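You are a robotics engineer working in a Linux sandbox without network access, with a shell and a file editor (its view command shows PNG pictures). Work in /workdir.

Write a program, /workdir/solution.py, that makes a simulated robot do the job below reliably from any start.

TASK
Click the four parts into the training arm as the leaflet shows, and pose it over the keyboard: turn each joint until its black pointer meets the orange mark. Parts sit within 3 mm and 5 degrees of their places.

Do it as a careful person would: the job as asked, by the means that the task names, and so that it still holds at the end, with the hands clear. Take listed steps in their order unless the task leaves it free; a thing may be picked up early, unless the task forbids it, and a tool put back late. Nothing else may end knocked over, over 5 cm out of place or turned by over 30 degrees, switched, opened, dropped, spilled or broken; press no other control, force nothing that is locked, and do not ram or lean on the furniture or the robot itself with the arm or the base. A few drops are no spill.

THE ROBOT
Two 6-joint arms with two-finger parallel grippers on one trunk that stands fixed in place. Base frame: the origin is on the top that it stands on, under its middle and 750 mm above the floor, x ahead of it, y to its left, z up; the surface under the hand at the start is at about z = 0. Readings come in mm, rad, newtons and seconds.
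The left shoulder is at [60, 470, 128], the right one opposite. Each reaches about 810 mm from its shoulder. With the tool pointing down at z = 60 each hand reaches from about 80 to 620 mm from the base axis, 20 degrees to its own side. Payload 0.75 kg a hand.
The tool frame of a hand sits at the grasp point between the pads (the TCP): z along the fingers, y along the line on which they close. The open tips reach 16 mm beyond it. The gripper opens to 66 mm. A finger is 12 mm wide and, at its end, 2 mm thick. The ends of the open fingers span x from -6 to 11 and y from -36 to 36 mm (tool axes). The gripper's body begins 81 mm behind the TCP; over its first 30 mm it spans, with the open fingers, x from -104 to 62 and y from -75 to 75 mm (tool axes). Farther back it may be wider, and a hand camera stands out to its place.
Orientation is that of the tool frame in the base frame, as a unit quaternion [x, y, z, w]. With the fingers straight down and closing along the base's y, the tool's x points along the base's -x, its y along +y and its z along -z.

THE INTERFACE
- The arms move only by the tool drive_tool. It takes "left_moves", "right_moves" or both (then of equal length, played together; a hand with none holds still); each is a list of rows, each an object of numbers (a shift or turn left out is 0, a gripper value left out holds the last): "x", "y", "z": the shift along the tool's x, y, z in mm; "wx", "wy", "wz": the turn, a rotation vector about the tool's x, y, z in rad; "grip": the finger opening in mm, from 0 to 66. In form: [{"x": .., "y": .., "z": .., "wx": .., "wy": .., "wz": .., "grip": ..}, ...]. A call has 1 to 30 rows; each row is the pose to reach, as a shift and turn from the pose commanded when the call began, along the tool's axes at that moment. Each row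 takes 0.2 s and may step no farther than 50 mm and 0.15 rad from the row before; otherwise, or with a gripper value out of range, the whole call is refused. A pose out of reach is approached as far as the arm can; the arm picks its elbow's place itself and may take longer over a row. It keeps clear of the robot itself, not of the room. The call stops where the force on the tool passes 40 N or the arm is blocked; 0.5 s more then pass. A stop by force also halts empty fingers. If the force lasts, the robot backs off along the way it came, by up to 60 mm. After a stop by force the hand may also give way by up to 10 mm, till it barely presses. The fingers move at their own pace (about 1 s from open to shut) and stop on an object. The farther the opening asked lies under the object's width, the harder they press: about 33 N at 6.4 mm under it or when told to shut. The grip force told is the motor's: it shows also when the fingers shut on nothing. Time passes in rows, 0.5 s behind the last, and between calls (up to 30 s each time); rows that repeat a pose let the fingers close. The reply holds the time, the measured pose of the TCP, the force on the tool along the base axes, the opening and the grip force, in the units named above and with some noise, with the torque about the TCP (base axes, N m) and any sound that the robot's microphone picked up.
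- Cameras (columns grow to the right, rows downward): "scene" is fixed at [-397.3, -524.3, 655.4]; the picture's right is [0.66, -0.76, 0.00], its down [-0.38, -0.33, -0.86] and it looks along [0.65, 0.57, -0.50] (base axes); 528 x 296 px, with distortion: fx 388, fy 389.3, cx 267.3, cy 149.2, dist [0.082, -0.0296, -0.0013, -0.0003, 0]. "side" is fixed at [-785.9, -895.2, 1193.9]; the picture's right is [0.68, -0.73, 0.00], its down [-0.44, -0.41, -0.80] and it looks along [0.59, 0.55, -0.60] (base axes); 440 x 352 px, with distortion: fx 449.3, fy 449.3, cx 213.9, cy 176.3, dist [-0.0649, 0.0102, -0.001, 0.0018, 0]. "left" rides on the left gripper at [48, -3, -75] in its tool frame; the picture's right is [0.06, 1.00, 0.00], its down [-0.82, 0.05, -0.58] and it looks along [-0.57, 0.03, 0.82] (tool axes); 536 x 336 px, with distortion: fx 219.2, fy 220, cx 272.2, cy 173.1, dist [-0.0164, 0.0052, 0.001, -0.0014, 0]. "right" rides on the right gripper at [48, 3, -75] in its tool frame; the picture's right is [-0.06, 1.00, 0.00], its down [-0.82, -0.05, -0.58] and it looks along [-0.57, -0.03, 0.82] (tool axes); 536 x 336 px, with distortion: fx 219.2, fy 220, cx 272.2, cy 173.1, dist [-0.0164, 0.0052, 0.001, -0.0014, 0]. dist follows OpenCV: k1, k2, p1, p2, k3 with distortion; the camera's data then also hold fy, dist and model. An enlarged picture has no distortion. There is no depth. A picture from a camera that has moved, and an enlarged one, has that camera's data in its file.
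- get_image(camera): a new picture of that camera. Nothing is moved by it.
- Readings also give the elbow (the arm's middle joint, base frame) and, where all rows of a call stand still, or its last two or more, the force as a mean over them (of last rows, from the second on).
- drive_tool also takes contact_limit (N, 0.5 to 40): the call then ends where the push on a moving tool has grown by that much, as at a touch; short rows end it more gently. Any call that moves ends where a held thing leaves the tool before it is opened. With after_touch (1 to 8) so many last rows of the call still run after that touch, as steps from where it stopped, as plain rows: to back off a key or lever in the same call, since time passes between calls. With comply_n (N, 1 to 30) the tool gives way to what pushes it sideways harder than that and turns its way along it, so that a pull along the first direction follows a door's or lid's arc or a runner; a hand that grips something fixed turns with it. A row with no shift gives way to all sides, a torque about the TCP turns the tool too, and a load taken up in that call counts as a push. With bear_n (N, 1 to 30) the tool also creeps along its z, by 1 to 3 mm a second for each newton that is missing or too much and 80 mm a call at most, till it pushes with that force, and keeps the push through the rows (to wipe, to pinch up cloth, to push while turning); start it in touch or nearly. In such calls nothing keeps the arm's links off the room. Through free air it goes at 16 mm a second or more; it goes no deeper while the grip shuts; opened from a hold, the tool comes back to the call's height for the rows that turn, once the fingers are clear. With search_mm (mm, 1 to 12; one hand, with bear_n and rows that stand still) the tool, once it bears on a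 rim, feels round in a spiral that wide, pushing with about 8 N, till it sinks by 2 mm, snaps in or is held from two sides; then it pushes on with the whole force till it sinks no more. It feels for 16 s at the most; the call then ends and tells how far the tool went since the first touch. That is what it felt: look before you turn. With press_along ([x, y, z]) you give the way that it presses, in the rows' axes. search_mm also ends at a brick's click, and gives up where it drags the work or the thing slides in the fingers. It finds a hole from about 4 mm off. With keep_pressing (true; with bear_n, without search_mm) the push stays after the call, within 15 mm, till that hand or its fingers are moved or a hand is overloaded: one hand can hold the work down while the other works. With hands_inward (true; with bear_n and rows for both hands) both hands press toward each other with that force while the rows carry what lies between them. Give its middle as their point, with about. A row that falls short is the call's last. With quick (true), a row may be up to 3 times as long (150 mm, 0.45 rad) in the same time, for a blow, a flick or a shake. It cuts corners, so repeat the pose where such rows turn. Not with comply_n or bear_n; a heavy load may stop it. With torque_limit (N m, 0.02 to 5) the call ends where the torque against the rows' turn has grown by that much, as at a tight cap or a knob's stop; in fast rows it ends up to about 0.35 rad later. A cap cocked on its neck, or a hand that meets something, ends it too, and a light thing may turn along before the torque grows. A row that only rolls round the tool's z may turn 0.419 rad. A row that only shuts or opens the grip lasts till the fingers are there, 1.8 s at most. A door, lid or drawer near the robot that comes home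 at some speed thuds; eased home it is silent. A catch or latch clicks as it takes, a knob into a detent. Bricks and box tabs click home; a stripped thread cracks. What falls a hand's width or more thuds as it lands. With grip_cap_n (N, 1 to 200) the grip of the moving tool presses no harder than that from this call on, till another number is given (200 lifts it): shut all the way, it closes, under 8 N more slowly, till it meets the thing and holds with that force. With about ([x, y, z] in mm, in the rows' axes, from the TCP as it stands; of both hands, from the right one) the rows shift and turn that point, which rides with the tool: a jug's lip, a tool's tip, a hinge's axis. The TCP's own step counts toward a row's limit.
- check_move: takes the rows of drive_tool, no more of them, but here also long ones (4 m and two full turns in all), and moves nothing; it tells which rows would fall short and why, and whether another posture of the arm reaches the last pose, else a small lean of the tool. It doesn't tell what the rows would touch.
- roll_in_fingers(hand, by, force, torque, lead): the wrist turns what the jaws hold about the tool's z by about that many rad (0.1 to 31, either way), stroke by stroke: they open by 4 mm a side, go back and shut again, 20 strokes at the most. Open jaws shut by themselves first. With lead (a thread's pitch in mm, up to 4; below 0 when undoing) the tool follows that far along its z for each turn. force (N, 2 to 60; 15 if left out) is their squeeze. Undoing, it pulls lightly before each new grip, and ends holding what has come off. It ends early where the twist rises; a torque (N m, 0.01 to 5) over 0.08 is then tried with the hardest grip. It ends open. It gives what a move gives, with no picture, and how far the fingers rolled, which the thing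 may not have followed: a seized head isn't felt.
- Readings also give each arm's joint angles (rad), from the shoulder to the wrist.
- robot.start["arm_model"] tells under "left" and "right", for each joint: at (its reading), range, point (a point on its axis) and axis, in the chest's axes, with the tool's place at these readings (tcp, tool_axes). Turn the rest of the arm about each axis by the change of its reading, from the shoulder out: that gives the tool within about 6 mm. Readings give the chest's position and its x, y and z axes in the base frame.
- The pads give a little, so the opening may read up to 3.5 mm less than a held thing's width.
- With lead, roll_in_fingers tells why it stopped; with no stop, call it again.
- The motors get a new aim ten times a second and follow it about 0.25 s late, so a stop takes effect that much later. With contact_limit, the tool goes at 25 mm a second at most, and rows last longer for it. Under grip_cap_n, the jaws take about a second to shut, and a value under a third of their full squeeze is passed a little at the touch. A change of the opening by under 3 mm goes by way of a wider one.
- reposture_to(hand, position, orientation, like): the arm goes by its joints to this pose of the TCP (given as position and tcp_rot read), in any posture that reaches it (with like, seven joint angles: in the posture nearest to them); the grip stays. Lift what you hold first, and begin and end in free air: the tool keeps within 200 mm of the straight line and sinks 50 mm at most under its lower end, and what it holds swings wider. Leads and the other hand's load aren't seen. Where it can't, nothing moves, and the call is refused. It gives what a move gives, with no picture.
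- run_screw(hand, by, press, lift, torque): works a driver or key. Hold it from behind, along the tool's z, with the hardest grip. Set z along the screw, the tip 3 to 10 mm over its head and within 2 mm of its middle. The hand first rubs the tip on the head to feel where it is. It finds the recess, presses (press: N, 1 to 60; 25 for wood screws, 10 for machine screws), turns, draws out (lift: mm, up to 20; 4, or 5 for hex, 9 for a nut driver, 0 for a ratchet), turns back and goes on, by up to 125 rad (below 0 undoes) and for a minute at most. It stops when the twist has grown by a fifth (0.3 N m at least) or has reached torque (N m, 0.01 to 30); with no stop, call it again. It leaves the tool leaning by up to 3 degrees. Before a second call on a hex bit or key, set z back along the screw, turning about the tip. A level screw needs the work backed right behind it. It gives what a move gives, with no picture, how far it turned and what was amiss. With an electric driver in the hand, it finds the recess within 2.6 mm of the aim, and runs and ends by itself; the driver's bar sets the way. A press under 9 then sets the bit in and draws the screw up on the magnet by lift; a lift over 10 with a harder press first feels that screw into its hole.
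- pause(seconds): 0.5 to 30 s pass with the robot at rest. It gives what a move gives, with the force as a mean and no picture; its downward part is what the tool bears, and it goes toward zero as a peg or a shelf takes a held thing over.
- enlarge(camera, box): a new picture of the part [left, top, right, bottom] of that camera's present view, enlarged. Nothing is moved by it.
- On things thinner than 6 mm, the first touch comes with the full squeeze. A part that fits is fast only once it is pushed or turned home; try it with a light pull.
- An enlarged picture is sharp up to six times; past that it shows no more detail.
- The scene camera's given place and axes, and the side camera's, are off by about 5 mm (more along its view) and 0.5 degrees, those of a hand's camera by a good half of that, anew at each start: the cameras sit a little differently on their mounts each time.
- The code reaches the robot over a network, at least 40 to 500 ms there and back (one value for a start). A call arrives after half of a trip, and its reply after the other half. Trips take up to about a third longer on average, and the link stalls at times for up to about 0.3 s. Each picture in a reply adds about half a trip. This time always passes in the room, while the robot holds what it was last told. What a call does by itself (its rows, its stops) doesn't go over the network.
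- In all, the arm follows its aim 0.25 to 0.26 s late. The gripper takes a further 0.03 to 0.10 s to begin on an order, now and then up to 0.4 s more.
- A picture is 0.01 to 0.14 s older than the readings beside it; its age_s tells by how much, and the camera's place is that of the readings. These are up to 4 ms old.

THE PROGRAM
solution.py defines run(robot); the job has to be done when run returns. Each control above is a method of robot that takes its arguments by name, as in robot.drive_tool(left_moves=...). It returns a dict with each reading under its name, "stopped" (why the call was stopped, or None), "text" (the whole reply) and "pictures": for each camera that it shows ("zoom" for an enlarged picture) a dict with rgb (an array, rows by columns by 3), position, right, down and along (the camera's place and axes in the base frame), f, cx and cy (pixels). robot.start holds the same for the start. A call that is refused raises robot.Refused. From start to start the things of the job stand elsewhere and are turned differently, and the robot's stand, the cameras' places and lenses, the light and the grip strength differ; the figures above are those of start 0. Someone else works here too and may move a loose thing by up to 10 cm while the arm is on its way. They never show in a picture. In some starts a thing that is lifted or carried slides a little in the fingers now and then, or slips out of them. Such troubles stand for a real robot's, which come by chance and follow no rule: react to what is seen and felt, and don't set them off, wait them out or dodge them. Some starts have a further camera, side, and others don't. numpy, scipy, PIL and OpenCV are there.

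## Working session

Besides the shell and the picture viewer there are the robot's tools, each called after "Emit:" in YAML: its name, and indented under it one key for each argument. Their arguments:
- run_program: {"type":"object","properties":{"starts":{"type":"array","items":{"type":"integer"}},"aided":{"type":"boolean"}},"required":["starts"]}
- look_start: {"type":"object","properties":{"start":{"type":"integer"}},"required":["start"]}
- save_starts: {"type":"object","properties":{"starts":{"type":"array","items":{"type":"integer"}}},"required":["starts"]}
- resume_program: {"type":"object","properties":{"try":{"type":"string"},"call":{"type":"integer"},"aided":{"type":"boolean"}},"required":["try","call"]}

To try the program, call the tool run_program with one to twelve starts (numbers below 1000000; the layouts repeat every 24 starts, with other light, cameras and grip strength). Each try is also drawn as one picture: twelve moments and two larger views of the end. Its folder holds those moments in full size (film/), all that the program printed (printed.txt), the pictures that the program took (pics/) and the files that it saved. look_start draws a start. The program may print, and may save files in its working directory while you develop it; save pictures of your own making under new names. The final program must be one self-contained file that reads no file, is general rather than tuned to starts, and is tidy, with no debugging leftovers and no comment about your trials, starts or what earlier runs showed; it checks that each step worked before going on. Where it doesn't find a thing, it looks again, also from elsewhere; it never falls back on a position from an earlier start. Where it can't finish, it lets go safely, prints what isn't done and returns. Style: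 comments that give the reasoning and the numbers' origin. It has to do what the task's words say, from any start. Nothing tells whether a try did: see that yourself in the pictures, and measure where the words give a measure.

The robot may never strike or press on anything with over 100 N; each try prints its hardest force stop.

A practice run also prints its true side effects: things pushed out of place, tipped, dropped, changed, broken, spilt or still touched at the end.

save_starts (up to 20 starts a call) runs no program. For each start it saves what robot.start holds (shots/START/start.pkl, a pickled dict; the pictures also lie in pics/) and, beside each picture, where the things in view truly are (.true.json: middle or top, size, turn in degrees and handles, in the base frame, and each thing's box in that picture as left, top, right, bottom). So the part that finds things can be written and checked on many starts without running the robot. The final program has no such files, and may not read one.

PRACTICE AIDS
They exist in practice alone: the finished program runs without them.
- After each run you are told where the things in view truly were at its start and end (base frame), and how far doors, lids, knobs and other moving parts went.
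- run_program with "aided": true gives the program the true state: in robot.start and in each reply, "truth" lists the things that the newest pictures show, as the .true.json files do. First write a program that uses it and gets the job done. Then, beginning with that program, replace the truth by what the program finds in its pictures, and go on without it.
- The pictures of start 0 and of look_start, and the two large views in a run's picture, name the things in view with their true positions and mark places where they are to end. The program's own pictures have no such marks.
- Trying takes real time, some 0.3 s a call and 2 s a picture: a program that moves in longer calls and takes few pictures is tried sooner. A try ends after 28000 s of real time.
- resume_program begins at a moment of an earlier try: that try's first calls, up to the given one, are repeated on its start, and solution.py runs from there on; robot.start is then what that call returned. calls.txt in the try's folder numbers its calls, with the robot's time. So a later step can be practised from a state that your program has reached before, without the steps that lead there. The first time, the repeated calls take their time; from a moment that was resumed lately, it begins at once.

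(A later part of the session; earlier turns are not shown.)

```bash
cd /workdir; wc -l src/*.py; cat mk.sh; cat src/70_job.py
```

```text
   82 src/10_geom.py
  151 src/20_arm.py
  292 src/25_vision.py
   85 src/30_things.py
   81 src/35_parts.py
  153 src/50_hand.py
  416 src/60_bench.py
  463 src/70_job.py
   23 src/90_run.py
 1746 total
#!/bin/bash
cd /workdir; cat src/*.py dev.py $1 > solution.py


# ---------------------------------------------------------------------------------------------
# The job.
# ---------------------------------------------------------------------------------------------

SPARE = 12.             # mm by which the fingers open wider than what they take
ON_MARK = np.array([1.5, 1.5, 2, 2])    # degrees; a mark is some 20 wide, and the short links' angles are seen to 1

# Grips on the end piece: the tool's pose in its frame, the width there and a cost that ranks them.
# Across the fork on the wrist's axis, the hand leads the first three joints. It turns the wrist from
# the side, by top and bottom: between the sockets, beyond the lamp, at the fork, or by the very
# edge between lamp and stylus.
AXIS_GRIPS = [(turn("y", lean) @ turn("z", flip) @ shift(-TIP[0]), 42., flip / 180)
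              for lean in range(0, 360, 10) for flip in (0, 180)]
SIDE_GRIPS = [(shift(x) @ turn("z", side * slant) @ turn("x", side * 90) @ turn("z", flip) @ shift(z=-back), width, 1.5 * k)
              for k, (x, width, back) in enumerate(((68, 21., 0), (84, 21., 0), (34, 24., 0), (71, 21., 24)))
              for side in (1, -1) for slant in (-30, -15, 0, 15, 22, 30, 40) for flip in (0, 180)]


def lean_of(tools):
    """Degrees between the fingers and straight down."""
    return np.degrees(np.arccos(np.clip(-tools[..., 2, 2], -1, 1)))


class Job(Bench):

    # ----- joints -----

    def grip_cost(self, grip, width, way):
        """How tight it gets for the hand if it comes in to this grip and leads the arm this way."""
        tools = [link_frames(self.plate, angles)[3] @ grip for angles in way]
        room = self.hand.room([tool @ shift(z=-back) for tool in tools[::len(tools) - 1] for back in (25, 50)] + tools,
                              furniture_solids(self.site)[:1], width + SPARE).min()
        for k in (0, len(way) // 2, -1):
            if room > 1:
                with self.supposing(way[k]):
                    room = min(room, self.hand.room([tools[k] @ shift(z=-back) for back in (0, 25, 50)], self.solids(),
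                                                    width + SPARE).min())
        return 10 / room + lean_of(np.array(tools)).mean() / 40 if room > 1 else np.inf

    def swing(self, grips, goal):
        """Take hold of the end piece, lead it till the arm has these angles, and see how it stands."""
        hand = self.hand
        way = np.linspace(self.angles, goal, int(np.abs(goal - self.angles).max() / 4) + 2)
        costs = [self.grip_cost(grip, width, way) + rank for grip, width, rank in grips]
        if min(costs) == np.inf:
            raise Stuck("there is no room to take hold of the training arm")
        grip, width, _ = grips[np.argmin(costs)]
        tool = self.end @ grip
        self.go(tool @ shift(z=-50), width + SPARE)
        hand.settle(tool @ shift(z=-40))
        try:
            hand.settle(tool)
            hand.fingers(0)
            if abs(hand.opening - width + 1.5) > 3:
                raise Stuck("the fingers missed the training arm")
            # Along the closing fingers the arm has given way to the hand; across them it hasn't.
            off = unscrew(inv(tool) @ hand.pose) * [1, 0, 1, 0, 1, 0]
            tools = [link_frames(self.plate, angles)[3] @ grip @ screw(off) for angles in way[1:]]
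            hand.drive(inverse(tools, hand.shoulder))
            self.set_angles(goal)
            hand.settle(tools[-1], .8, 3, 6)
        finally:
            hand.fingers(width + SPARE)
            hand.line(hand.pose @ shift(z=-55), 10)
            self.see_arm()

    def turn_to_mark(self, last):
        """Bring the joints up to this one to their marks. Once the end piece carries parts it is
        harder to hold, and is taken again only if a pointer is clearly off."""
        trouble, due = "the %s doesn't come to its mark" % JOINTS[last], np.arange(4) <= last
        within = ON_MARK * (1.5 if any(part.on_end and part.seated for part in self.parts) else 1)
        for _ in range(6):
            wrong = due & (np.abs(self.angles - self.marks) > within)
            if not wrong.any():
                return
            goal = np.where(due, self.marks, self.angles)
            if wrong[:3].any():
                goal[3] = self.angles[3]
                if last == 1:       # the elbow gives way as the shoulder leans, or the wrist would meet the desk
                    goal[2] = np.clip(self.angles[1] + self.angles[2] - goal[1], *SCALES[2])
            try:
                self.swing(AXIS_GRIPS if wrong[:3].any() else SIDE_GRIPS, goal)
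            except Stuck as mishap:
                trouble = str(mishap)
                self.recover()
        raise Stuck(trouble)

    # ----- choosing grasps -----

    def grasp_costs(self, part, pose, spare=SPARE, most_lean=65, hand=None):
        """What each of the part's grasps costs where it lies like this: little if the hand stands
        upright with room round it. The hand comes straight down, so the fingers close level."""
        tools, solids = pose @ part.grasps, [solid for solid in self.solids(part.name) if solid.name != "arm"]
        able = (lean_of(tools) < most_lean) & (np.abs(tools[:, 2, 1]) < .15)
        room = np.where(able, 100., 0)
        for z, width in product((0, 15, 35, 60, 90), set(part.widths)):
            these = (room > 1.5) & (part.widths == width)
            if these.any():
                room[these] = np.minimum(room[these], (hand or self.hand).room(shift(z=z) @ tools[these], solids, width + spare))
        return np.where(room > 1.5, 6 / np.maximum(room, 1) + (lean_of(tools) / 35) ** 2, np.inf)

    def effort(self, part, pose, angles):
        """The cost of the left hand's easiest grasp, if the part lay so and the training arm had these
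        angles. It is .5 in the open, and over 2 where the hand has to lean by 45 degrees."""
        with self.supposing(angles):
            return self.grasp_costs(part, pose, hand=self.left).min()

    def covered(self, part):
        """Whether posing the training arm will make the part hard to take, and much harder than now."""
        return self.effort(part, part.pose, self.marks) > max(2, self.effort(part, part.pose, self.angles) + 1)

    def seat_costs(self, part):
        """For each turn that leaves the part the same, what each grasp costs at its seat. At the end
        piece the camera has to be on the side of the tip, or the fork and the drum hide the socket.
        Pressed into the plate, a part rides up in the fingers by as much as 3 mm."""
        costs = []
        for spin in part.turns:
            cost = self.grasp_costs(part, self.seat(part) @ shift(z=0 if part.on_end else -3) @ spin, 8, part.most_lean)
            costs.append(cost + 4 * (1 - (part.seat @ spin @ part.grasps)[:, 0, 0]) * part.on_end)
        return np.array(costs)

    def stages(self, part):
        """Poses to set the part down in, at the four places on the desk that this hand and the left
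        one can reach from the most sides, now and once the training arm is posed."""
        solids = [solid for solid in self.solids(part.name) + training_arm_solids(self.plate, self.marks)
                  if solid.name not in ("desk", "arm")]

        def openness(spot):
            tools = [pointing(spot + [0, 0, 32], yaw, lean) for yaw in range(0, 360, 45) for lean in (-45, 0, 45)]
            return min(np.clip(hand.room(tools, solids, 40), 0, 30).sum() for hand in {self.hand, self.left})

        spots = []
        grid = apply(self.plate, list(product(range(-100, 221, 30), range(-300, 200, 30), [0])))
        for spot in sorted(grid, key=openness, reverse=True):
            if len(spots) < 4 and all(norm(spot - other) > 55 for other in spots):
                spots.append(spot)
        rests = [rest for rest in part.rests[:2] if apply(rest, part.points)[:, 2].min() < 1]
        if abs(part.pose[2, 2]) < .2:       # as it lies now; a round part may have rolled to any turn
            rests.append(part.resting(frame(part.pose[:3, :3])))
        poses = [shift(*spot) @ turn("z", yaw) @ rest for spot in spots for rest in rests for yaw in range(0, 360, 30)]
        gaps = [min(solid.distance(apply(pose, part.points)).min() for solid in solids) for pose in poses]
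        return [pose for pose, gap in zip(poses, gaps) if gap >= min(8, max(gaps))]     # a stylus sticks far out

    def plan(self, part, aside):
        """The grasp to take now, and the pose in which to set the part down for a new grasp; None
        for that if it can go straight to its seat and isn't only to be set `aside`."""
        here = self.grasp_costs(part, part.pose) + part.doubts
        direct = onward = np.inf * (here + 1) if aside else self.seat_costs(part).min(axis=0)
        if (here + direct).min() < 9:
            return np.argmin(here + direct), None
        stages = self.stages(part)
        costs = np.array([self.grasp_costs(part, stage) for stage in stages])
        if aside:       # upright if it can be, and easy to take again when its turn comes
            then = self.marks if part.on_end else self.angles
            via = costs + [[2 * self.effort(part, stage, then) + 4 * (stage[2, 2] < .9)] for stage in stages]
            onward = via.min(axis=0)
        else:
            for _ in range(3):      # each round allows one more setting down, at a cost of 4
                via = costs + 4 + (costs + onward).min(axis=1, keepdims=True)
                onward = np.minimum(direct, via.min(axis=0))
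        k = np.argmin(here + onward)
        if here[k] + onward[k] == np.inf:
            part.lost = True        # a new look may show it a little differently
            raise Stuck("there is no room to take the %s" % part.name)
        return k, None if onward[k] == direct[k] else stages[np.argmin(via[:, k])]

    # ----- carrying -----

    def over(self, tool, opening=None):
        """The lowest pose straight over this one at which the hand and its load are out of the
        clutter and of whatever they reach into here."""
        solids, joints = self.solids(clutter=True), inverse(tool, self.hand.shoulder)
        solids = solids[-1:] + [solid for solid in solids if self.hand.gaps(joints, [solid], opening)[0] < 1]
        poses = [shift(z=z) @ tool for z in range(35, 100, 10)]
        return poses[np.argmax(np.minimum(self.hand.room(poses, solids, opening), 8))]

    def rise(self):
        self.hand.line(self.over(self.hand.pose), 6)

    def pick(self, part, k):
        """Take the part with its grasp k; False if it isn't where it was seen any more."""
        hand, opening = self.hand, part.widths[k] + SPARE
        above = self.over(part.pose @ part.grasps[k], opening)
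        self.go(above, opening)
        hand.settle(above, 3, tries=2)
        middle = apply(part.pose, part.middle)
        pose, share = self.refine([hand.picture(middle, 2.5)], part.name, part.shapes, part.pose, shift(*middle),
                                  (3, 3, .3, .3, .3, 1))
        if share < LIKELY or norm(apply(pose, part.middle) - middle) > 5:
            return False
        tool = pose @ part.grasps[k]
        hand.settle(shift(z=22) @ tool, 2, 6, 3)
        for height, within in ((10, 2.), (0, 1.3)):
            hand.lower(TIP, apply(tool, TIP) + [0, 0, height], within)
        hand.fingers(0)
        if abs(hand.opening - part.widths[k] + 1.3) > 2.5:
            hand.fingers(opening)
            self.rise()
            return False
        hold = inv(hand.pose) @ pose
        hand.part, hand.hold = part, shift(y=-(hold @ part.grasps[k])[1, 3]) @ hold     # the fingers centre it
        hand.width, hand.pushed, part.pose = hand.opening, False, pose
        self.rise()
        self.check_hold()
        return True

    def check_hold(self):
        """See how the part sits in the fingers. One picture tells depth only to about 3 mm, and a
        swing hardly at all, for the battery mirrors what lies ahead of it. So the hold is kept
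        unless the part fits better after sliding down, or as well after a longer slide. Only once
        it has been pushed against something may it have gone any way between the pads."""
        hand, part = self.hand, self.hand.part
        if hand.opening < hand.width - 4:
            raise Stuck("the %s has slipped out of the fingers" % part.name)
        held, pads = hand.pose @ hand.hold, hand.pose @ shift(z=10)
        picture = hand.picture(apply(held, part.middle), 2.5)
        picture.riders = picture.riders[:1]
        pose, share = self.refine([picture], part.name, part.shapes, held, pads, (1, 1, .3, 1, .2, 1))
        slid, better = best_fit(self.refine([picture], part.name, part.shapes, shift(z=-down) @ held, shift(*pads[:3, 3]),
                                            (.2, .2, 3, .2, .2, .5), (8, 4, 2, 2)) for down in (0, 3, 6, 9))
        if better > share + (.1 if norm(apply(slid, part.middle) - apply(held, part.middle)) < 3.5 else -.05):
            pose, share = slid, better
        if hand.pushed:
            slides = np.arange(-15, 16)[:, None] * pads[:3, 0]
            swings = [match([picture], part.shapes, [pads @ turn("y", swing) @ inv(pads) @ held], part.middle, slides)
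                      for swing in range(-75, 76, 15) if share < .5]
            swung, better = best_fit(self.fit_part(part, [picture], swing, (5, 1, 5, 1, 8, 1), pads)
                                     for swing in swings + [held])
            if better > share + .15:
                pose = swung
        hand.hold = inv(hand.pose) @ pose

    def hover(self, pose, height):
        """Bring the held part to this height over a pose, after a look at how it is held."""
        hand = self.hand
        self.check_hold()
        tool = pose @ inv(hand.hold)
        if hand.bare().room([shift(z=z) @ tool for z in (8, height)], self.solids()).min() < 0:
            raise Stuck("the %s has shifted too far in the fingers" % hand.part.name)
        hand.settle(shift(z=height) @ tool, 2, 6)

    def release(self):
        hand = self.hand
        hand.part.pose, hand.part = hand.pose @ hand.hold, None
        hand.fingers(hand.width + 10)
        self.rise()

    def put(self, pose):
        """Set the held part down."""
        hand, part = self.hand, self.hand.part
        self.go(self.over(pose @ inv(hand.hold)))
        self.hover(pose, 15)
        lowest = part.skin[np.argmin(apply(hand.pose @ hand.hold, part.skin)[:, 2])]
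        floor = apply(pose, part.skin)[:, 2].min() + .5     # heights are seen to about that; it isn't to be pressed on
        hand.lower(apply(hand.hold, lowest), np.r_[apply(pose, lowest)[:2], floor], 1., 2)
        self.release()

    def set_down(self):
        """Put the held part where the hand has most room for that, the way it is held now; where
        it came from only if there is no better place, for the rack's pockets are narrow."""
        hand, part = self.hand, self.hand.part
        poses = np.array([part.pose] + [stage @ spin for stage in self.stages(part) for spin in part.turns[:4]])
        tools = poses @ inv(hand.hold)
        room = hand.bare().room(tools, self.solids(), hand.width + 10)
        cost = np.where(room > 0, 6 / np.maximum(room, 1) + (lean_of(tools) / 35) ** 2 + 4 * (poses[:, 2, 2] < .9), np.inf)
        cost[0] = min(cost[0] + 3, 99)
        self.put(poses[np.argmin(cost)])

    # ----- clicking in -----

    def press_in(self, part, spin):
        """Into a socket of the plate, which stands fast: the hand may feel for it and push."""
        hand, snaps = self.hand, self.hand.snaps
        seat = self.seat(part) @ spin
        self.go(self.over(shift(z=part.depth) @ seat @ inv(hand.hold)))
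        self.hover(seat, part.depth + 14)
        for height, within in ((9, 1.3), (4, .8)):      # clear of the rim, even if the hold is 3 mm off
            hand.lower(hand.hold[:3, 3], seat[:3, 3] + [0, 0, part.depth + height], within, 2)
        hand.pushed, down = True, (-hand.pose[2, :3]).tolist()
        hand.drive([hand.joints] * 3, bear_n=15, search_mm=5, press_along=down)
        if hand.snaps == snaps and apply(inv(seat) @ hand.pose, hand.hold[:3, 3])[2] < part.depth / 2:
            hand.drive([hand.joints] * 4, bear_n=28, press_along=down)      # it has entered; the catch wants more
        part.clicked = hand.snaps > snaps
        if not part.clicked:
            raise Stuck("the %s doesn't click in" % part.name)
        self.release()

    def see_end(self, pictures, spread):
        self.end, share = self.refine(pictures, "end piece", END_PIECE, self.end, self.end @ shift(60), spread,
                                      (24, 16, 8, 4, 2, 2))
        if share < .5:
            raise Stuck("the end piece can't be made out")

    def watch_end(self):
        """The end piece gives way to a touch: see where it is now."""
        self.see_end([self.hand.picture(apply(self.end, (66, 0, END_TOP)), 2.5)], (.3, 1, 3, .3, .6, .6))

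    def drop_in(self, part, spin):
        """Into a socket of the end piece. A push would move the arm, so the part is aimed by sight
        and let go once it has entered."""
        hand, pictures = self.hand, []
        above = self.seat(part) @ shift(z=part.depth + 35) @ spin @ inv(hand.hold)
        aside = shift(*self.end[:3, :3] @ (-30, -8, 15)) @ above        # a second view tells the height
        if hand.go(aside, self.solids(clutter=True)):
            pictures.append(hand.picture(apply(self.end, (66, 0, END_TOP)), 2.5))
        self.go(above)
        pictures.append(hand.picture(apply(self.end, (66, 0, END_TOP)), 2.5))
        self.see_end(pictures, (3, 3, 3, .3, 1.7, .6))
        for _ in range(4):
            self.hover(self.seat(part) @ spin, part.depth + 14)
            for height, within in ((7, 1.), (3, .6), (1, .4)):
                hand.lower(hand.hold[:3, 3], apply(self.seat(part), (0, 0, part.depth + height)), within, 1.)
                self.watch_end()
            hand.pushed = True
            for height in (-1.5,) if part.depth < 20 else (-4, -12, -30, -52):
                hand.lower(hand.hold[:3, 3], apply(self.seat(part), (0, 0, part.depth + height)), 1., 1.)
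                self.watch_end()
            miss = apply(inv(self.seat(part) @ shift(z=part.depth)), apply(hand.pose, hand.hold[:3, 3]))
            if np.abs(miss[:2]).max() < .6 or miss[2] < -4:
                return self.release()
            self.rise()
        raise Stuck("the %s doesn't find its socket" % part.name)

    def inspect(self, part):
        """From two sides: how far the part stands proud of its seat, or None if it isn't in it.
        If it is caught askew at the socket, part.pose says how; if it is gone, where it may be."""
        pictures, part.seated = [], True
        for tilt in (55, 45):
            pictures.append(self.look(apply(self.seat(part), (0, 0, part.depth + 5)), 170, 2.4, tilt, pictures))
        if part.on_end:
            self.see_end(pictures, (3, 3, 4, .3, 2, .6))
        seat, part.seated = self.seat(part), False
        mouth = seat @ shift(z=part.depth)
        poses = [mouth @ turn("z", towards) @ turn("y", tilt) @ turn("z", -towards)
                 for tilt in (0, 12, 25, 40) for towards in range(0, 360, 30 if tilt else 360)]
        shifts = np.array(list(product(np.arange(-9, 10, 1.5), np.arange(-9, 10, 1.5), np.linspace(-part.depth, 0, 11))))
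        pose, share = self.fit_part(part, pictures, seat, (1.5, 1.5, 3, 2, 2, 1))
        if share < .6:
            askew = match(pictures, part.shapes, poses, part.middle, shifts)
            pose, share = best_fit([(pose, share), self.fit_part(part, pictures, askew, (2, 2, 3, 5, 5, 1))])
        off = inv(seat) @ pose
        part.seated = share > .5 and norm(off[:2, 3]) < 1.5 and off[2, 2] > np.cos(np.radians(4)) and off[2, 3] < part.depth / 2
        part.pose, part.lost = pose, share <= .5
        return off[2, 3] if part.seated else None

    def press_home(self, part, proud):
        """With the shut fingertips on its top, a millimetre at a time till it snaps."""
        hand, snaps = self.hand, self.hand.snaps
        top = apply(self.seat(part), part.top)
        tool = pointing(top, heading(self.end) + 180) @ shift(*-TIP)
        self.go(shift(z=proud + 35) @ tool, 0)
        self.watch_end()
        top = apply(self.seat(part), part.top)
        hand.settle(shift(z=proud + 14) @ tool, 2, 6)
        for height in np.r_[proud + 6, np.arange(proud + 1, -5, -1)]:
            hand.lower(TIP, top + [0, 0, height], 1., 1.)
            if hand.snaps > snaps:
                part.clicked = True
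                break
        self.rise()

    def bring(self, part, aside=False):
        """Take the part from where it lies, and into its socket or to a better lie."""
        k, stage = self.plan(part, aside)
        spin = part.turns[np.argmin(self.seat_costs(part)[:, k])]
        part.seated = part.clicked = False
        try:
            if not self.pick(part, k):
                part.lost = True
            elif stage is not None:
                self.put(stage)
                part.lost = True
            else:
                (self.drop_in if part.on_end else self.press_in)(part, spin)
        except Stuck:
            alike = Rotation.from_matrix(part.grasps[:, :3, :3] @ part.grasps[k, :3, :3].T).magnitude() < np.radians(22)
            part.doubts[alike] += 1
            raise

    def get_at(self, part):
        """The left hand has no room at the part. If the posed training arm is in the way, it is
        swung aside for a while; otherwise the right hand fetches the part."""
        for turret in (45, 60, 90):
            goal = np.r_[turret, self.angles[1:]]
            if part.on_end and self.effort(part, part.pose, goal) < 4:
                return self.swing(AXIS_GRIPS, goal)
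        self.change_to(self.right)
        if self.right.spare:
            self.calibrate_right(part)
        if self.identify(part, apply(part.pose, part.middle)):
            self.bring(part, aside=True)
        part.lost = True

    def free_hand(self):
        """Set down what is still held, and get the hand up into free air."""
        hand = self.hand
        for _ in range(4):
            hand.note(hand.robot.pause(seconds=.5))
            if hand.part:
                hand.part.lost = hand.pushed = True
                if hand.opening < hand.width - 4:
                    hand.part.pose, hand.part = hand.pose @ hand.hold, None
            with suppress(Stuck):
                if hand.gaps(hand.joints, self.solids(clutter=True))[0] < 8:
                    self.rise()
                if hand.part:
                    self.check_hold()
                    self.set_down()
                return

    def recover(self):
        """After a mishap: free the hand, and see whether the training arm still stands as it did."""
        self.free_hand()
        if self.hand.part:
            raise Stuck("the %s can't be set down" % self.hand.part.name)
        self.change_to(self.left)
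        self.see_plate()
        self.see_arm()

    def persist(self, step, part):
        """Repeat a step till it finds its work done. Whatever happens to the part on the way, the
        next round goes on from where it then is."""
        trouble = "the %s doesn't get to its place" % part.name
        for _ in range(14):
            try:
                self.change_to(self.left)
                if step(part):
                    return
            except Stuck as mishap:
                trouble = str(mishap)
                self.recover()
        raise Stuck(trouble)

    def uncover(self, part):
        """A part that would lie under the posed training arm is set aside first."""
        if part.lost:
            self.find(part)
        if not self.covered(part):
            return True
        self.bring(part, aside=True)

    def click_in(self, part):
        """One step toward the part's seat; True once it has snapped in and is seen to sit there."""
        if apart(self.seat(part), part.pose)[0] < part.depth + 25:
            proud = self.inspect(part)
            if proud is None and part.clicked:      # what has snapped in isn't pulled at without a second look
                self.recover()
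                proud = self.inspect(part)
            if proud is not None and part.clicked and proud < 2:
                return True
            if proud is not None and part.on_end:
                return self.press_home(part, proud)
        if part.lost:
            self.find(part)
        if self.effort(part, part.pose, self.angles) == np.inf:
            self.get_at(part)
        elif not part.on_end:
            self.bring(part)
        elif self.uncover(part):
            self.turn_to_mark(3)
            self.bring(part)
```

```bash
cd /workdir; cat src/10_geom.py src/20_arm.py src/50_hand.py src/90_run.py
```

```text
"""Clicks the four parts into the training arm and poses it over the keyboard.

The order is the leaflet's: radio receiver and battery pack into the plate; turret, shoulder, elbow
and wrist to their marks; then signal lamp and stylus into the end piece.

The left hand does the work and its camera the seeing. Its readings are off by up to 25 mm and a
socket leaves 0.5 mm a side, so it is first calibrated on the training arm's plate. Things are then
found by laying the outlines of simple models on the edges in its pictures. A part counts as in once
it has been heard to snap and is seen in its seat, a joint once its angle is seen to be the mark's.
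Whatever has slipped, fallen or been moved is looked for anew, and the step is taken up from there.
"""

from contextlib import contextmanager, suppress
from copy import copy
from itertools import product

import cv2
import numpy as np
from scipy.optimize import least_squares
from scipy.spatial import ConvexHull
from scipy.spatial.transform import Rotation

inv, norm = np.linalg.inv, np.linalg.norm


class Stuck(Exception):
    """A step that can't be done or can't be confirmed."""


# ---------------------------------------------------------------------------------------------
# Geometry. Poses are 4 x 4 matrices, lengths are mm.
# ---------------------------------------------------------------------------------------------

def frame(axes=np.eye(3), origin=(0, 0, 0)):
    T = np.eye(4)
    T[:3, :3], T[:3, 3] = axes, origin
    return T


def shift(x=0., y=0., z=0.):
    return frame(origin=(x, y, z))


def turn(axis, degrees):
    c, s = np.cos(np.radians(degrees)), np.sin(np.radians(degrees))
    i, j = {"x": (1, 2), "y": (2, 0), "z": (0, 1)}[axis]
    T = np.eye(4)
    T[i, i], T[i, j], T[j, i], T[j, j] = c, -s, s, c
    return T


def screw(six):
    """The pose for a shift and a rotation vector (rad)."""
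    return frame(cv2.Rodrigues(np.array(six[3:], float))[0], six[:3])


def unscrew(T):
    return np.r_[T[:3, 3], Rotation.from_matrix(T[:3, :3]).as_rotvec()]


def apply(T, points):
    return np.asarray(points, float) @ T[:3, :3].T + T[:3, 3]


def between(A, B, share):
    return A @ screw(unscrew(inv(A) @ B) * share)


def apart(A, B):
    """How far two poses are from each other: mm and degrees."""
    d = unscrew(inv(A) @ B)
    return norm(d[:3]), np.degrees(norm(d[3:]))


def heading(T):
    return np.degrees(np.arctan2(T[1, 0], T[0, 0]))


def pointing(point, yaw, lean=0.):
    """A tool pose, fingers down. The camera is on the side that `yaw` points away from; a positive
    lean swings it over the fingertips (at 30 degrees it looks straight down on them)."""
    return shift(*point) @ turn("z", yaw) @ turn("y", 180 + lean)


# ---------------------------------------------------------------------------------------------
# The robot's arms: kinematics, and their bulk as a set of balls.
# Joint order: heading of the arm, shoulder, elbow, forearm roll, wrist bend, tool roll.
# ---------------------------------------------------------------------------------------------

UPPER_ARM, FOREARM, WRIST_TO_TCP = 305.9, 300., 200.    # from robot.start["arm_model"]
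CRANK = np.arctan2(60, 300)                             # the upper arm is bent forward by 60 mm
# The joints' ranges, less room for the error of the readings. The wrist stays bent, away from
# its singular pose, and the elbow stays short of straight.
JOINT_LOW = np.array([-2.9, -1.7, .42, -2.9, .3, -2.93])
JOINT_HIGH = np.array([2.9, 1.15, 2.9, 2.9, 2.1, 2.93])
TIP = np.array([2.5, 0, 16])                            # between the fingertips, in tool axes
FLANGE = np.array([[0, 0, 1.], [0, 1, 0], [-1, 0, 0]])  # tool axes in the last link's axes


def forward(joints, shoulder):
    """Tool poses, elbows and wrists for rows of joint angles; `shoulder` is the pose of the arm's root."""
    q = np.atleast_2d(joints)
    out = np.c_[np.cos(q[:, 0]), np.sin(q[:, 0]), np.zeros(len(q))]
    lean = (q[:, 1] + CRANK)[:, None]
    elbow = UPPER_ARM * (np.sin(lean) * out + np.cos(lean) * [0, 0, 1])
    fore = Rotation.from_euler("ZY", np.c_[q[:, 0], q[:, 1] + q[:, 2] - np.pi / 2]).as_matrix()
    wrist = elbow + FOREARM * fore[:, :, 0]
    T = np.tile(np.eye(4), (len(q), 1, 1))
    T[:, :3, :3] = fore @ Rotation.from_euler("XYX", q[:, 3:]).as_matrix() @ FLANGE
    T[:, :3, 3] = wrist + WRIST_TO_TCP * T[:, :3, 2]
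    return shoulder @ T, apply(shoulder, elbow), apply(shoulder, wrist)


def inverse(poses, shoulder):
    """Joint angles, elbow up, for tool poses. Out of reach, the arm comes out straight."""
    T = inv(shoulder) @ np.reshape(poses, (-1, 4, 4))
    d = T[:, :3, 3] - WRIST_TO_TCP * T[:, :3, 2]
    head, flat = np.arctan2(d[:, 1], d[:, 0]), np.hypot(d[:, 0], d[:, 1])
    far = np.clip(norm(d, axis=1), 20, UPPER_ARM + FOREARM)
    spread = (UPPER_ARM ** 2 + far ** 2 - FOREARM ** 2) / (2 * UPPER_ARM * far)
    lean = np.arctan2(flat, d[:, 2]) - np.arccos(np.clip(spread, -1, 1))
    dip = np.arctan2(UPPER_ARM * np.cos(lean) - d[:, 2], flat - UPPER_ARM * np.sin(lean))
    fore = Rotation.from_euler("ZY", np.c_[head, dip]).as_matrix()
    G = fore.transpose(0, 2, 1) @ T[:, :3, :3] @ FLANGE.T
    return np.c_[head, lean - CRANK, dip - lean + CRANK + np.pi / 2,
                 np.arctan2(G[:, 1, 0], -G[:, 2, 0]), np.arccos(np.clip(G[:, 0, 0], -1, 1)),
                 np.arctan2(G[:, 0, 1], G[:, 0, 2])]


def in_range(joints):
    return np.all((joints > JOINT_LOW) & (joints < JOINT_HIGH), axis=-1)


def gripper_balls(opening):
    """Rows of x, y, z, radius in tool axes. A finger is a V that widens by 0.3 mm a side and
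    thickens by 0.47 mm for each mm from its tip. The other balls are 4 mm fatter than the part."""
    balls = []
    for side in (-1, 1):
        for back in (3, 9, 17, 27, 40, 56, 74):
            r = min(1.5 + .235 * back, 15)
            for edge in (-1, 1):
                balls.append((2.5 + edge * max(5 + .3 * back - r, 3), side * (opening / 2 + r - .5), 16 - back, r))
        balls += [(x, side * y, -97, 25) for x in (-7, 7) for y in (20, 42, 62)]    # the rail
    balls += [(40, 0, -90, 15), (57, 0, -86, 18),                                   # the camera
              (-48, 0, -135, 22), (-86, 0, -131, 33),                               # its bracket
              (-5, 0, -135, 34), (0, 0, -168, 34), (0, 0, -200, 36)]                # the motors
    return np.array(balls, float)


class Solid:
    """A box, or with `drum` a cylinder along its y, that the arms keep clear of."""

    def __init__(self, name, pose, low, high, drum=False):
        low, high = np.array(low, float), np.array(high, float)
        self.name, self.drum, self.half = name, drum, (high - low) / 2
        self.pose = pose @ shift(*(low + high) / 2)
        self.back = inv(self.pose)

    def distance(self, points):
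        """How far outside these points are; below 0 inside."""
        local = np.abs(self.back[:3, :3] @ np.reshape(points, (-1, 3)).T + self.back[:3, 3:])
        if self.drum:
            local[0], local[2] = np.hypot(local[0], local[2]), 0
        over = local - self.half[:, None]
        return (norm(np.maximum(over, 0), axis=0) + np.minimum(over.max(axis=0), 0)).reshape(np.shape(points)[:-1])


def clearance(joints, shoulder, tool_balls, solids):
    """For each row of joint angles, the gap between the arm and the nearest solid."""
    T, elbow, wrist = forward(joints, shoulder)
    tool = tool_balls[:, :3] @ T[:, :3, :3].transpose(0, 2, 1) + T[:, None, :3, 3]
    links = [a[:, None] + np.arange(first, 7)[:, None] / 7 * (b - a)[:, None]     # the upper arm's outer part, the forearm
             for a, b, first in ((shoulder[None, :3, 3], elbow, 4), (elbow, wrist, 0))]
    points = np.concatenate([tool] + links, axis=1)
    radii = np.r_[tool_balls[:, 3], [34] * 3, 40, [34] * 6]
    # Right over the shoulder the wrist has no clear heading, and the robot may choose another one.
    off_axis = norm((wrist - shoulder[:3, 3])[:, :2], axis=1) - 75
    return np.min([off_axis] + [(solid.distance(points) - radii).min(axis=1) for solid in solids], axis=0)


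JOINT_REACH = np.array([450, 450, 400, 200, 220, 110.])     # mm of the hand's way for one rad


def joint_line(a, b, step):
    count = int(norm((b - a) * JOINT_REACH) / step) + 1
    return a + np.linspace(0, 1, count + 1)[1:, None] * (b - a)


def find_way(start, goal, gap_of, rng):
    """Corners of a free way in joint space, by two growing trees. It keeps 25 mm from everything,
    or less if it must; near its ends it keeps what those have."""
    ends = np.array([start, goal])
    end_gaps = gap_of(ends) - 2

    def free(a, b, margin):
        q = joint_line(a, b, 12)
        way = norm((q[:, None] - ends) * JOINT_REACH, axis=2)
        return np.all(gap_of(q) >= np.minimum(margin, (end_gaps + .08 * way).min(axis=1)))

    def tightened(corners, margin):
        """Drawn taut like a string: a load is then carried low, and for a short time."""
        for share, k in product((.5, .5, .25, .25, .12), range(1, len(corners) - 1)):
            before, corner, after = corners[k - 1:k + 2]
            for towards in ((before + after) / 2, before, after):
                nearer = corner + share * (towards - corner)
                if free(before, nearer, margin) and free(nearer, after, margin):
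                    corners[k] = nearer
                    break
        return corners

    for margin in (25, 15, 8):
        if free(start, goal, margin):
            return [start, goal]
        trees = [[[start]], [[goal]]]
        for tries in range(500):
            grow, other = trees[tries % 2], trees[1 - tries % 2]
            aim = start + rng.random() * (goal - start) + rng.normal(size=6) * [.3, .4, .4, .3, .4, .6]
            aim = np.clip(aim, JOINT_LOW, JOINT_HIGH)
            stem = min(grow, key=lambda way: norm((way[-1] - aim) * JOINT_REACH))
            aim = stem[-1] + (aim - stem[-1]) * min(1, 160 / norm((aim - stem[-1]) * JOINT_REACH))
            if not free(stem[-1], aim, margin):
                continue
            grow.append(stem + [aim])
            meet = min(other, key=lambda way: norm((way[-1] - aim) * JOINT_REACH))
            if free(aim, meet[-1], margin):
                way = (grow[-1] + meet[::-1])[::-1 if tries % 2 else 1]
                corners = [way[0]]
                while len(way) > 1:
                    skip = next(k for k in range(len(way) - 1, 0, -1) if k == 1 or free(way[0], way[k], margin))
                    way = way[skip:]
                    corners.append(way[0])
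                return tightened(corners, margin)
    return None


# ---------------------------------------------------------------------------------------------
# Moving a hand. Poses are true ones: the joints' readings, put right by their offsets.
# ---------------------------------------------------------------------------------------------

ROW_KEYS = ("x", "y", "z", "wx", "wy", "wz")


class Hand:
    def __init__(self, robot, name):
        self.robot, self.name, self.rng = robot, name, np.random.default_rng(0)
        start = robot.start
        self.told_shoulder = shift(*np.add(start["arm_model"][name]["point"][1], start["chest position"]))
        self.shoulder, self.offsets = self.told_shoulder, np.zeros(6)
        self.spare = 15.                    # mm more room that it gets as long as it isn't calibrated
        self.gains = np.ones(3)             # the white balance of its camera
        # The arm's own pedestal and column, with the room that check_move shows the robot to keep round them.
        foot = shift(*self.shoulder[:2, 3]) @ turn("x", 90)
        self.foot = [Solid("foot", foot, (-r, 0, -r), (r, top, r), drum=True) for r, top in ((108, 88), (68, 198))]
        self.part = self.hold = self.width = None       # what it holds, its pose in tool axes and its width
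        self.pushed = False                 # whether that has been pushed at a socket since it was taken
        self.snaps = 0                      # how many the microphone has heard
        self.note(start)
        self.lens = robot.get_image(camera=name)["pictures"][name]
        axes = Rotation.from_matrix(np.c_[self.lens["right"], self.lens["down"], self.lens["along"]])
        self.mount = self.told_mount = inv(self.read) @ frame(axes.as_matrix(), self.lens["position"])

    def note(self, reply):
        self.read = frame(Rotation.from_quat(reply[self.name + "_tcp_rot"]).as_matrix(),
                          reply[self.name + "_position"])
        self.opening = reply[self.name + "_grip_width"]
        self.force = np.array(reply[self.name + "_ft_force"])
        self.snaps += "snap" in reply.get("text", "")
        self.reply = reply
        return reply

    @property
    def joints(self):
        return inverse(self.read, self.told_shoulder)[0] + self.offsets

    @property
    def pose(self):
        return forward(self.joints, self.shoulder)[0][0]

    def gaps(self, joints, solids, opening=None):
        balls = gripper_balls(self.opening if opening is None else opening)
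        if self.part:
            balls = np.r_[balls, np.insert(apply(self.hold, self.part.points), 3, 1., axis=1)]
        return clearance(joints, self.shoulder, balls, solids + self.foot) - self.spare

    def room(self, poses, solids, opening=None):
        """The gap at each of these tool poses; far below 0 where the arm can't take it."""
        joints = inverse(poses, self.shoulder)
        room, able = np.full(len(joints), -100.), in_range(joints)
        if able.any():
            room[able] = self.gaps(joints[able], solids, opening)
        return room

    def bare(self):
        """The same hand without its load, to ask for its own room."""
        hand = copy(self)
        hand.part = None
        return hand

    def bulk(self):
        """This arm as the other one has to keep clear of it."""
        _, elbow, wrist = forward(self.joints, self.shoulder)
        ends = np.r_[elbow, wrist, self.shoulder[None, :3, 3]]
        return [Solid("arm", self.pose, (-130, -100, -240), (90, 100, 30)),
                Solid("arm", np.eye(4), ends.min(axis=0) - 45, ends.max(axis=0) + 45)]

    def drive(self, joints, grip=None, **options):
        """One call through rows of true joint angles. The rows count from the present reading, so
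        what the command is ahead of the soft arm stays as it is."""
        rows = []
        for T in forward(np.asarray(joints) - self.offsets, self.told_shoulder)[0]:
            rows.append(dict(zip(ROW_KEYS, map(float, unscrew(inv(self.read) @ T)))))
            if grip is not None:
                rows[-1]["grip"] = float(grip)
        try:
            reply = self.note(self.robot.drive_tool(**{self.name + "_moves": rows}, **options))
        except self.robot.Refused as refusal:
            raise Stuck("a move was refused: %s" % refusal)
        if reply["stopped"] and not options:
            raise Stuck("the %s arm was stopped: %s" % (self.name, reply["stopped"]))
        return reply

    def follow(self, corners, grip=None):
        """Along a way in joint space, in calls that turn the tool by less than half a turn. False if
        the robot holds back on the way, as it does to keep clear of itself."""
        rows = [corners[0]]
        for corner in corners[1:]:
            for q in joint_line(rows[-1], corner, 4):
                mm, degrees = apart(*forward([rows[-1], q], self.shoulder)[0])
                if mm > 30 or degrees > 5.5:
                    rows.append(q)
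            rows += [corner] * 2            # the arm follows late and would cut the corner
        for first in range(0, len(rows) - 1, 18):      # each call begins by catching up with the last one
            these = rows[first:first + 19]
            self.drive(these, grip)
            mm, degrees = apart(self.pose, forward(these[-1], self.shoulder)[0][0])
            if mm > 30 or degrees > 6:
                return False
        return True

    def go(self, goal, solids, grip=None):
        """Round the solids to a pose; False if there is no way."""
        joints, opening = inverse(goal, self.shoulder)[0], max(self.opening, grip or 0)
        way = in_range(joints) and find_way(self.joints, joints, lambda q: self.gaps(q, solids, opening), self.rng)
        return bool(way) and self.follow(way, grip)

    def line(self, goal, step=20., grip=None, rest=0, **options):
        """Straight to a pose, `step` mm a row, then `rest` rows that stand still."""
        start = self.pose
        mm, degrees = apart(start, goal)
        count = min(int(max(mm / step, degrees / 5)) + 1, 30 - rest)
        poses = [between(start, goal, (k + 1) / count) for k in range(count)] + [goal] * rest
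        return self.drive(inverse(poses, self.shoulder), grip, **options)

    def settle(self, goal, within=1.5, step=10., tries=4):
        """To a pose by the readings. Friction leaves the arm up to 5 mm short, so each call adds
        what is still missing."""
        for _ in range(tries):
            self.line(goal, step, rest=1)
            if apart(self.pose, goal)[0] < within:
                return

    def lower(self, point, goal, within=1., step=3.):
        """Bring a point of the tool down to a place, or till a part snaps in. The tool isn't turned,
        nor sent back up for less than 2.5 mm: either winds up the command against friction, which
        then lets go with a jump of about that size."""
        snaps = self.snaps
        for _ in range(12):
            miss = goal - apply(self.pose, point)
            if self.snaps > snaps or norm(miss[:2]) < within and miss[2] > -within / 2:
                return
            self.line(shift(*miss[:2], miss[2] - np.clip(miss[2], 0, 2.5)) @ self.pose, step, rest=1)
        if norm(miss[:2]) > 5 or miss[2] < -7:
            raise Stuck("the hand doesn't get down to its place")

    def fingers(self, opening, **options):
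        return self.note(self.robot.drive_tool(**{self.name + "_moves": [{"grip": float(opening)}] * 2}, **options))

    def picture(self, point, zoom):
        """An enlarged picture round a point."""
        seen = apply(inv(self.pose @ self.mount), point)
        size = np.array(self.lens["rgb"].shape[1::-1])
        half = size / zoom / 2
        middle = [self.lens["cx"], self.lens["cy"]] + self.lens["f"] * seen[:2] / max(seen[2], 1)
        middle = np.clip(middle, half, size - half)
        reply = self.robot.enlarge(camera=self.name, box=[float(v) for v in np.r_[middle - half, middle + half]])
        return Picture(reply["pictures"]["zoom"], self)


def run(robot):
    job = Job(robot)
    radio, battery, lamp, stylus = job.parts
    steps = [("finding the training arm and its marks", job.get_bearings)]
    steps += [("finding the " + part.name, job.find, part) for part in (stylus, lamp, radio, battery)]
    steps += [("clicking in the " + part.name, job.persist, job.click_in, part) for part in (radio, battery)]
    steps += [("getting the lamp out from under the training arm's place", job.persist, job.uncover, lamp)]
    steps += [("turning the " + name, job.turn_to_mark, joint) for joint, name in enumerate(JOINTS)]
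    for part in (lamp, stylus):
        steps += [("clicking in the " + part.name, job.persist, job.click_in, part),
                  ("checking the pointers after that", lambda: (job.see_arm(), job.turn_to_mark(3)))]
    for k, (_, step, *arguments) in enumerate(steps):
        for last_go in (False, True):
            try:
                step(*arguments)
                break
            except (Stuck, robot.Refused) as trouble:
                job.free_hand()
                if last_go:
                    return print("Not done: %s (%s)." % ("; ".join(step[0] for step in steps[k:]), trouble))
    print("Done.")
```

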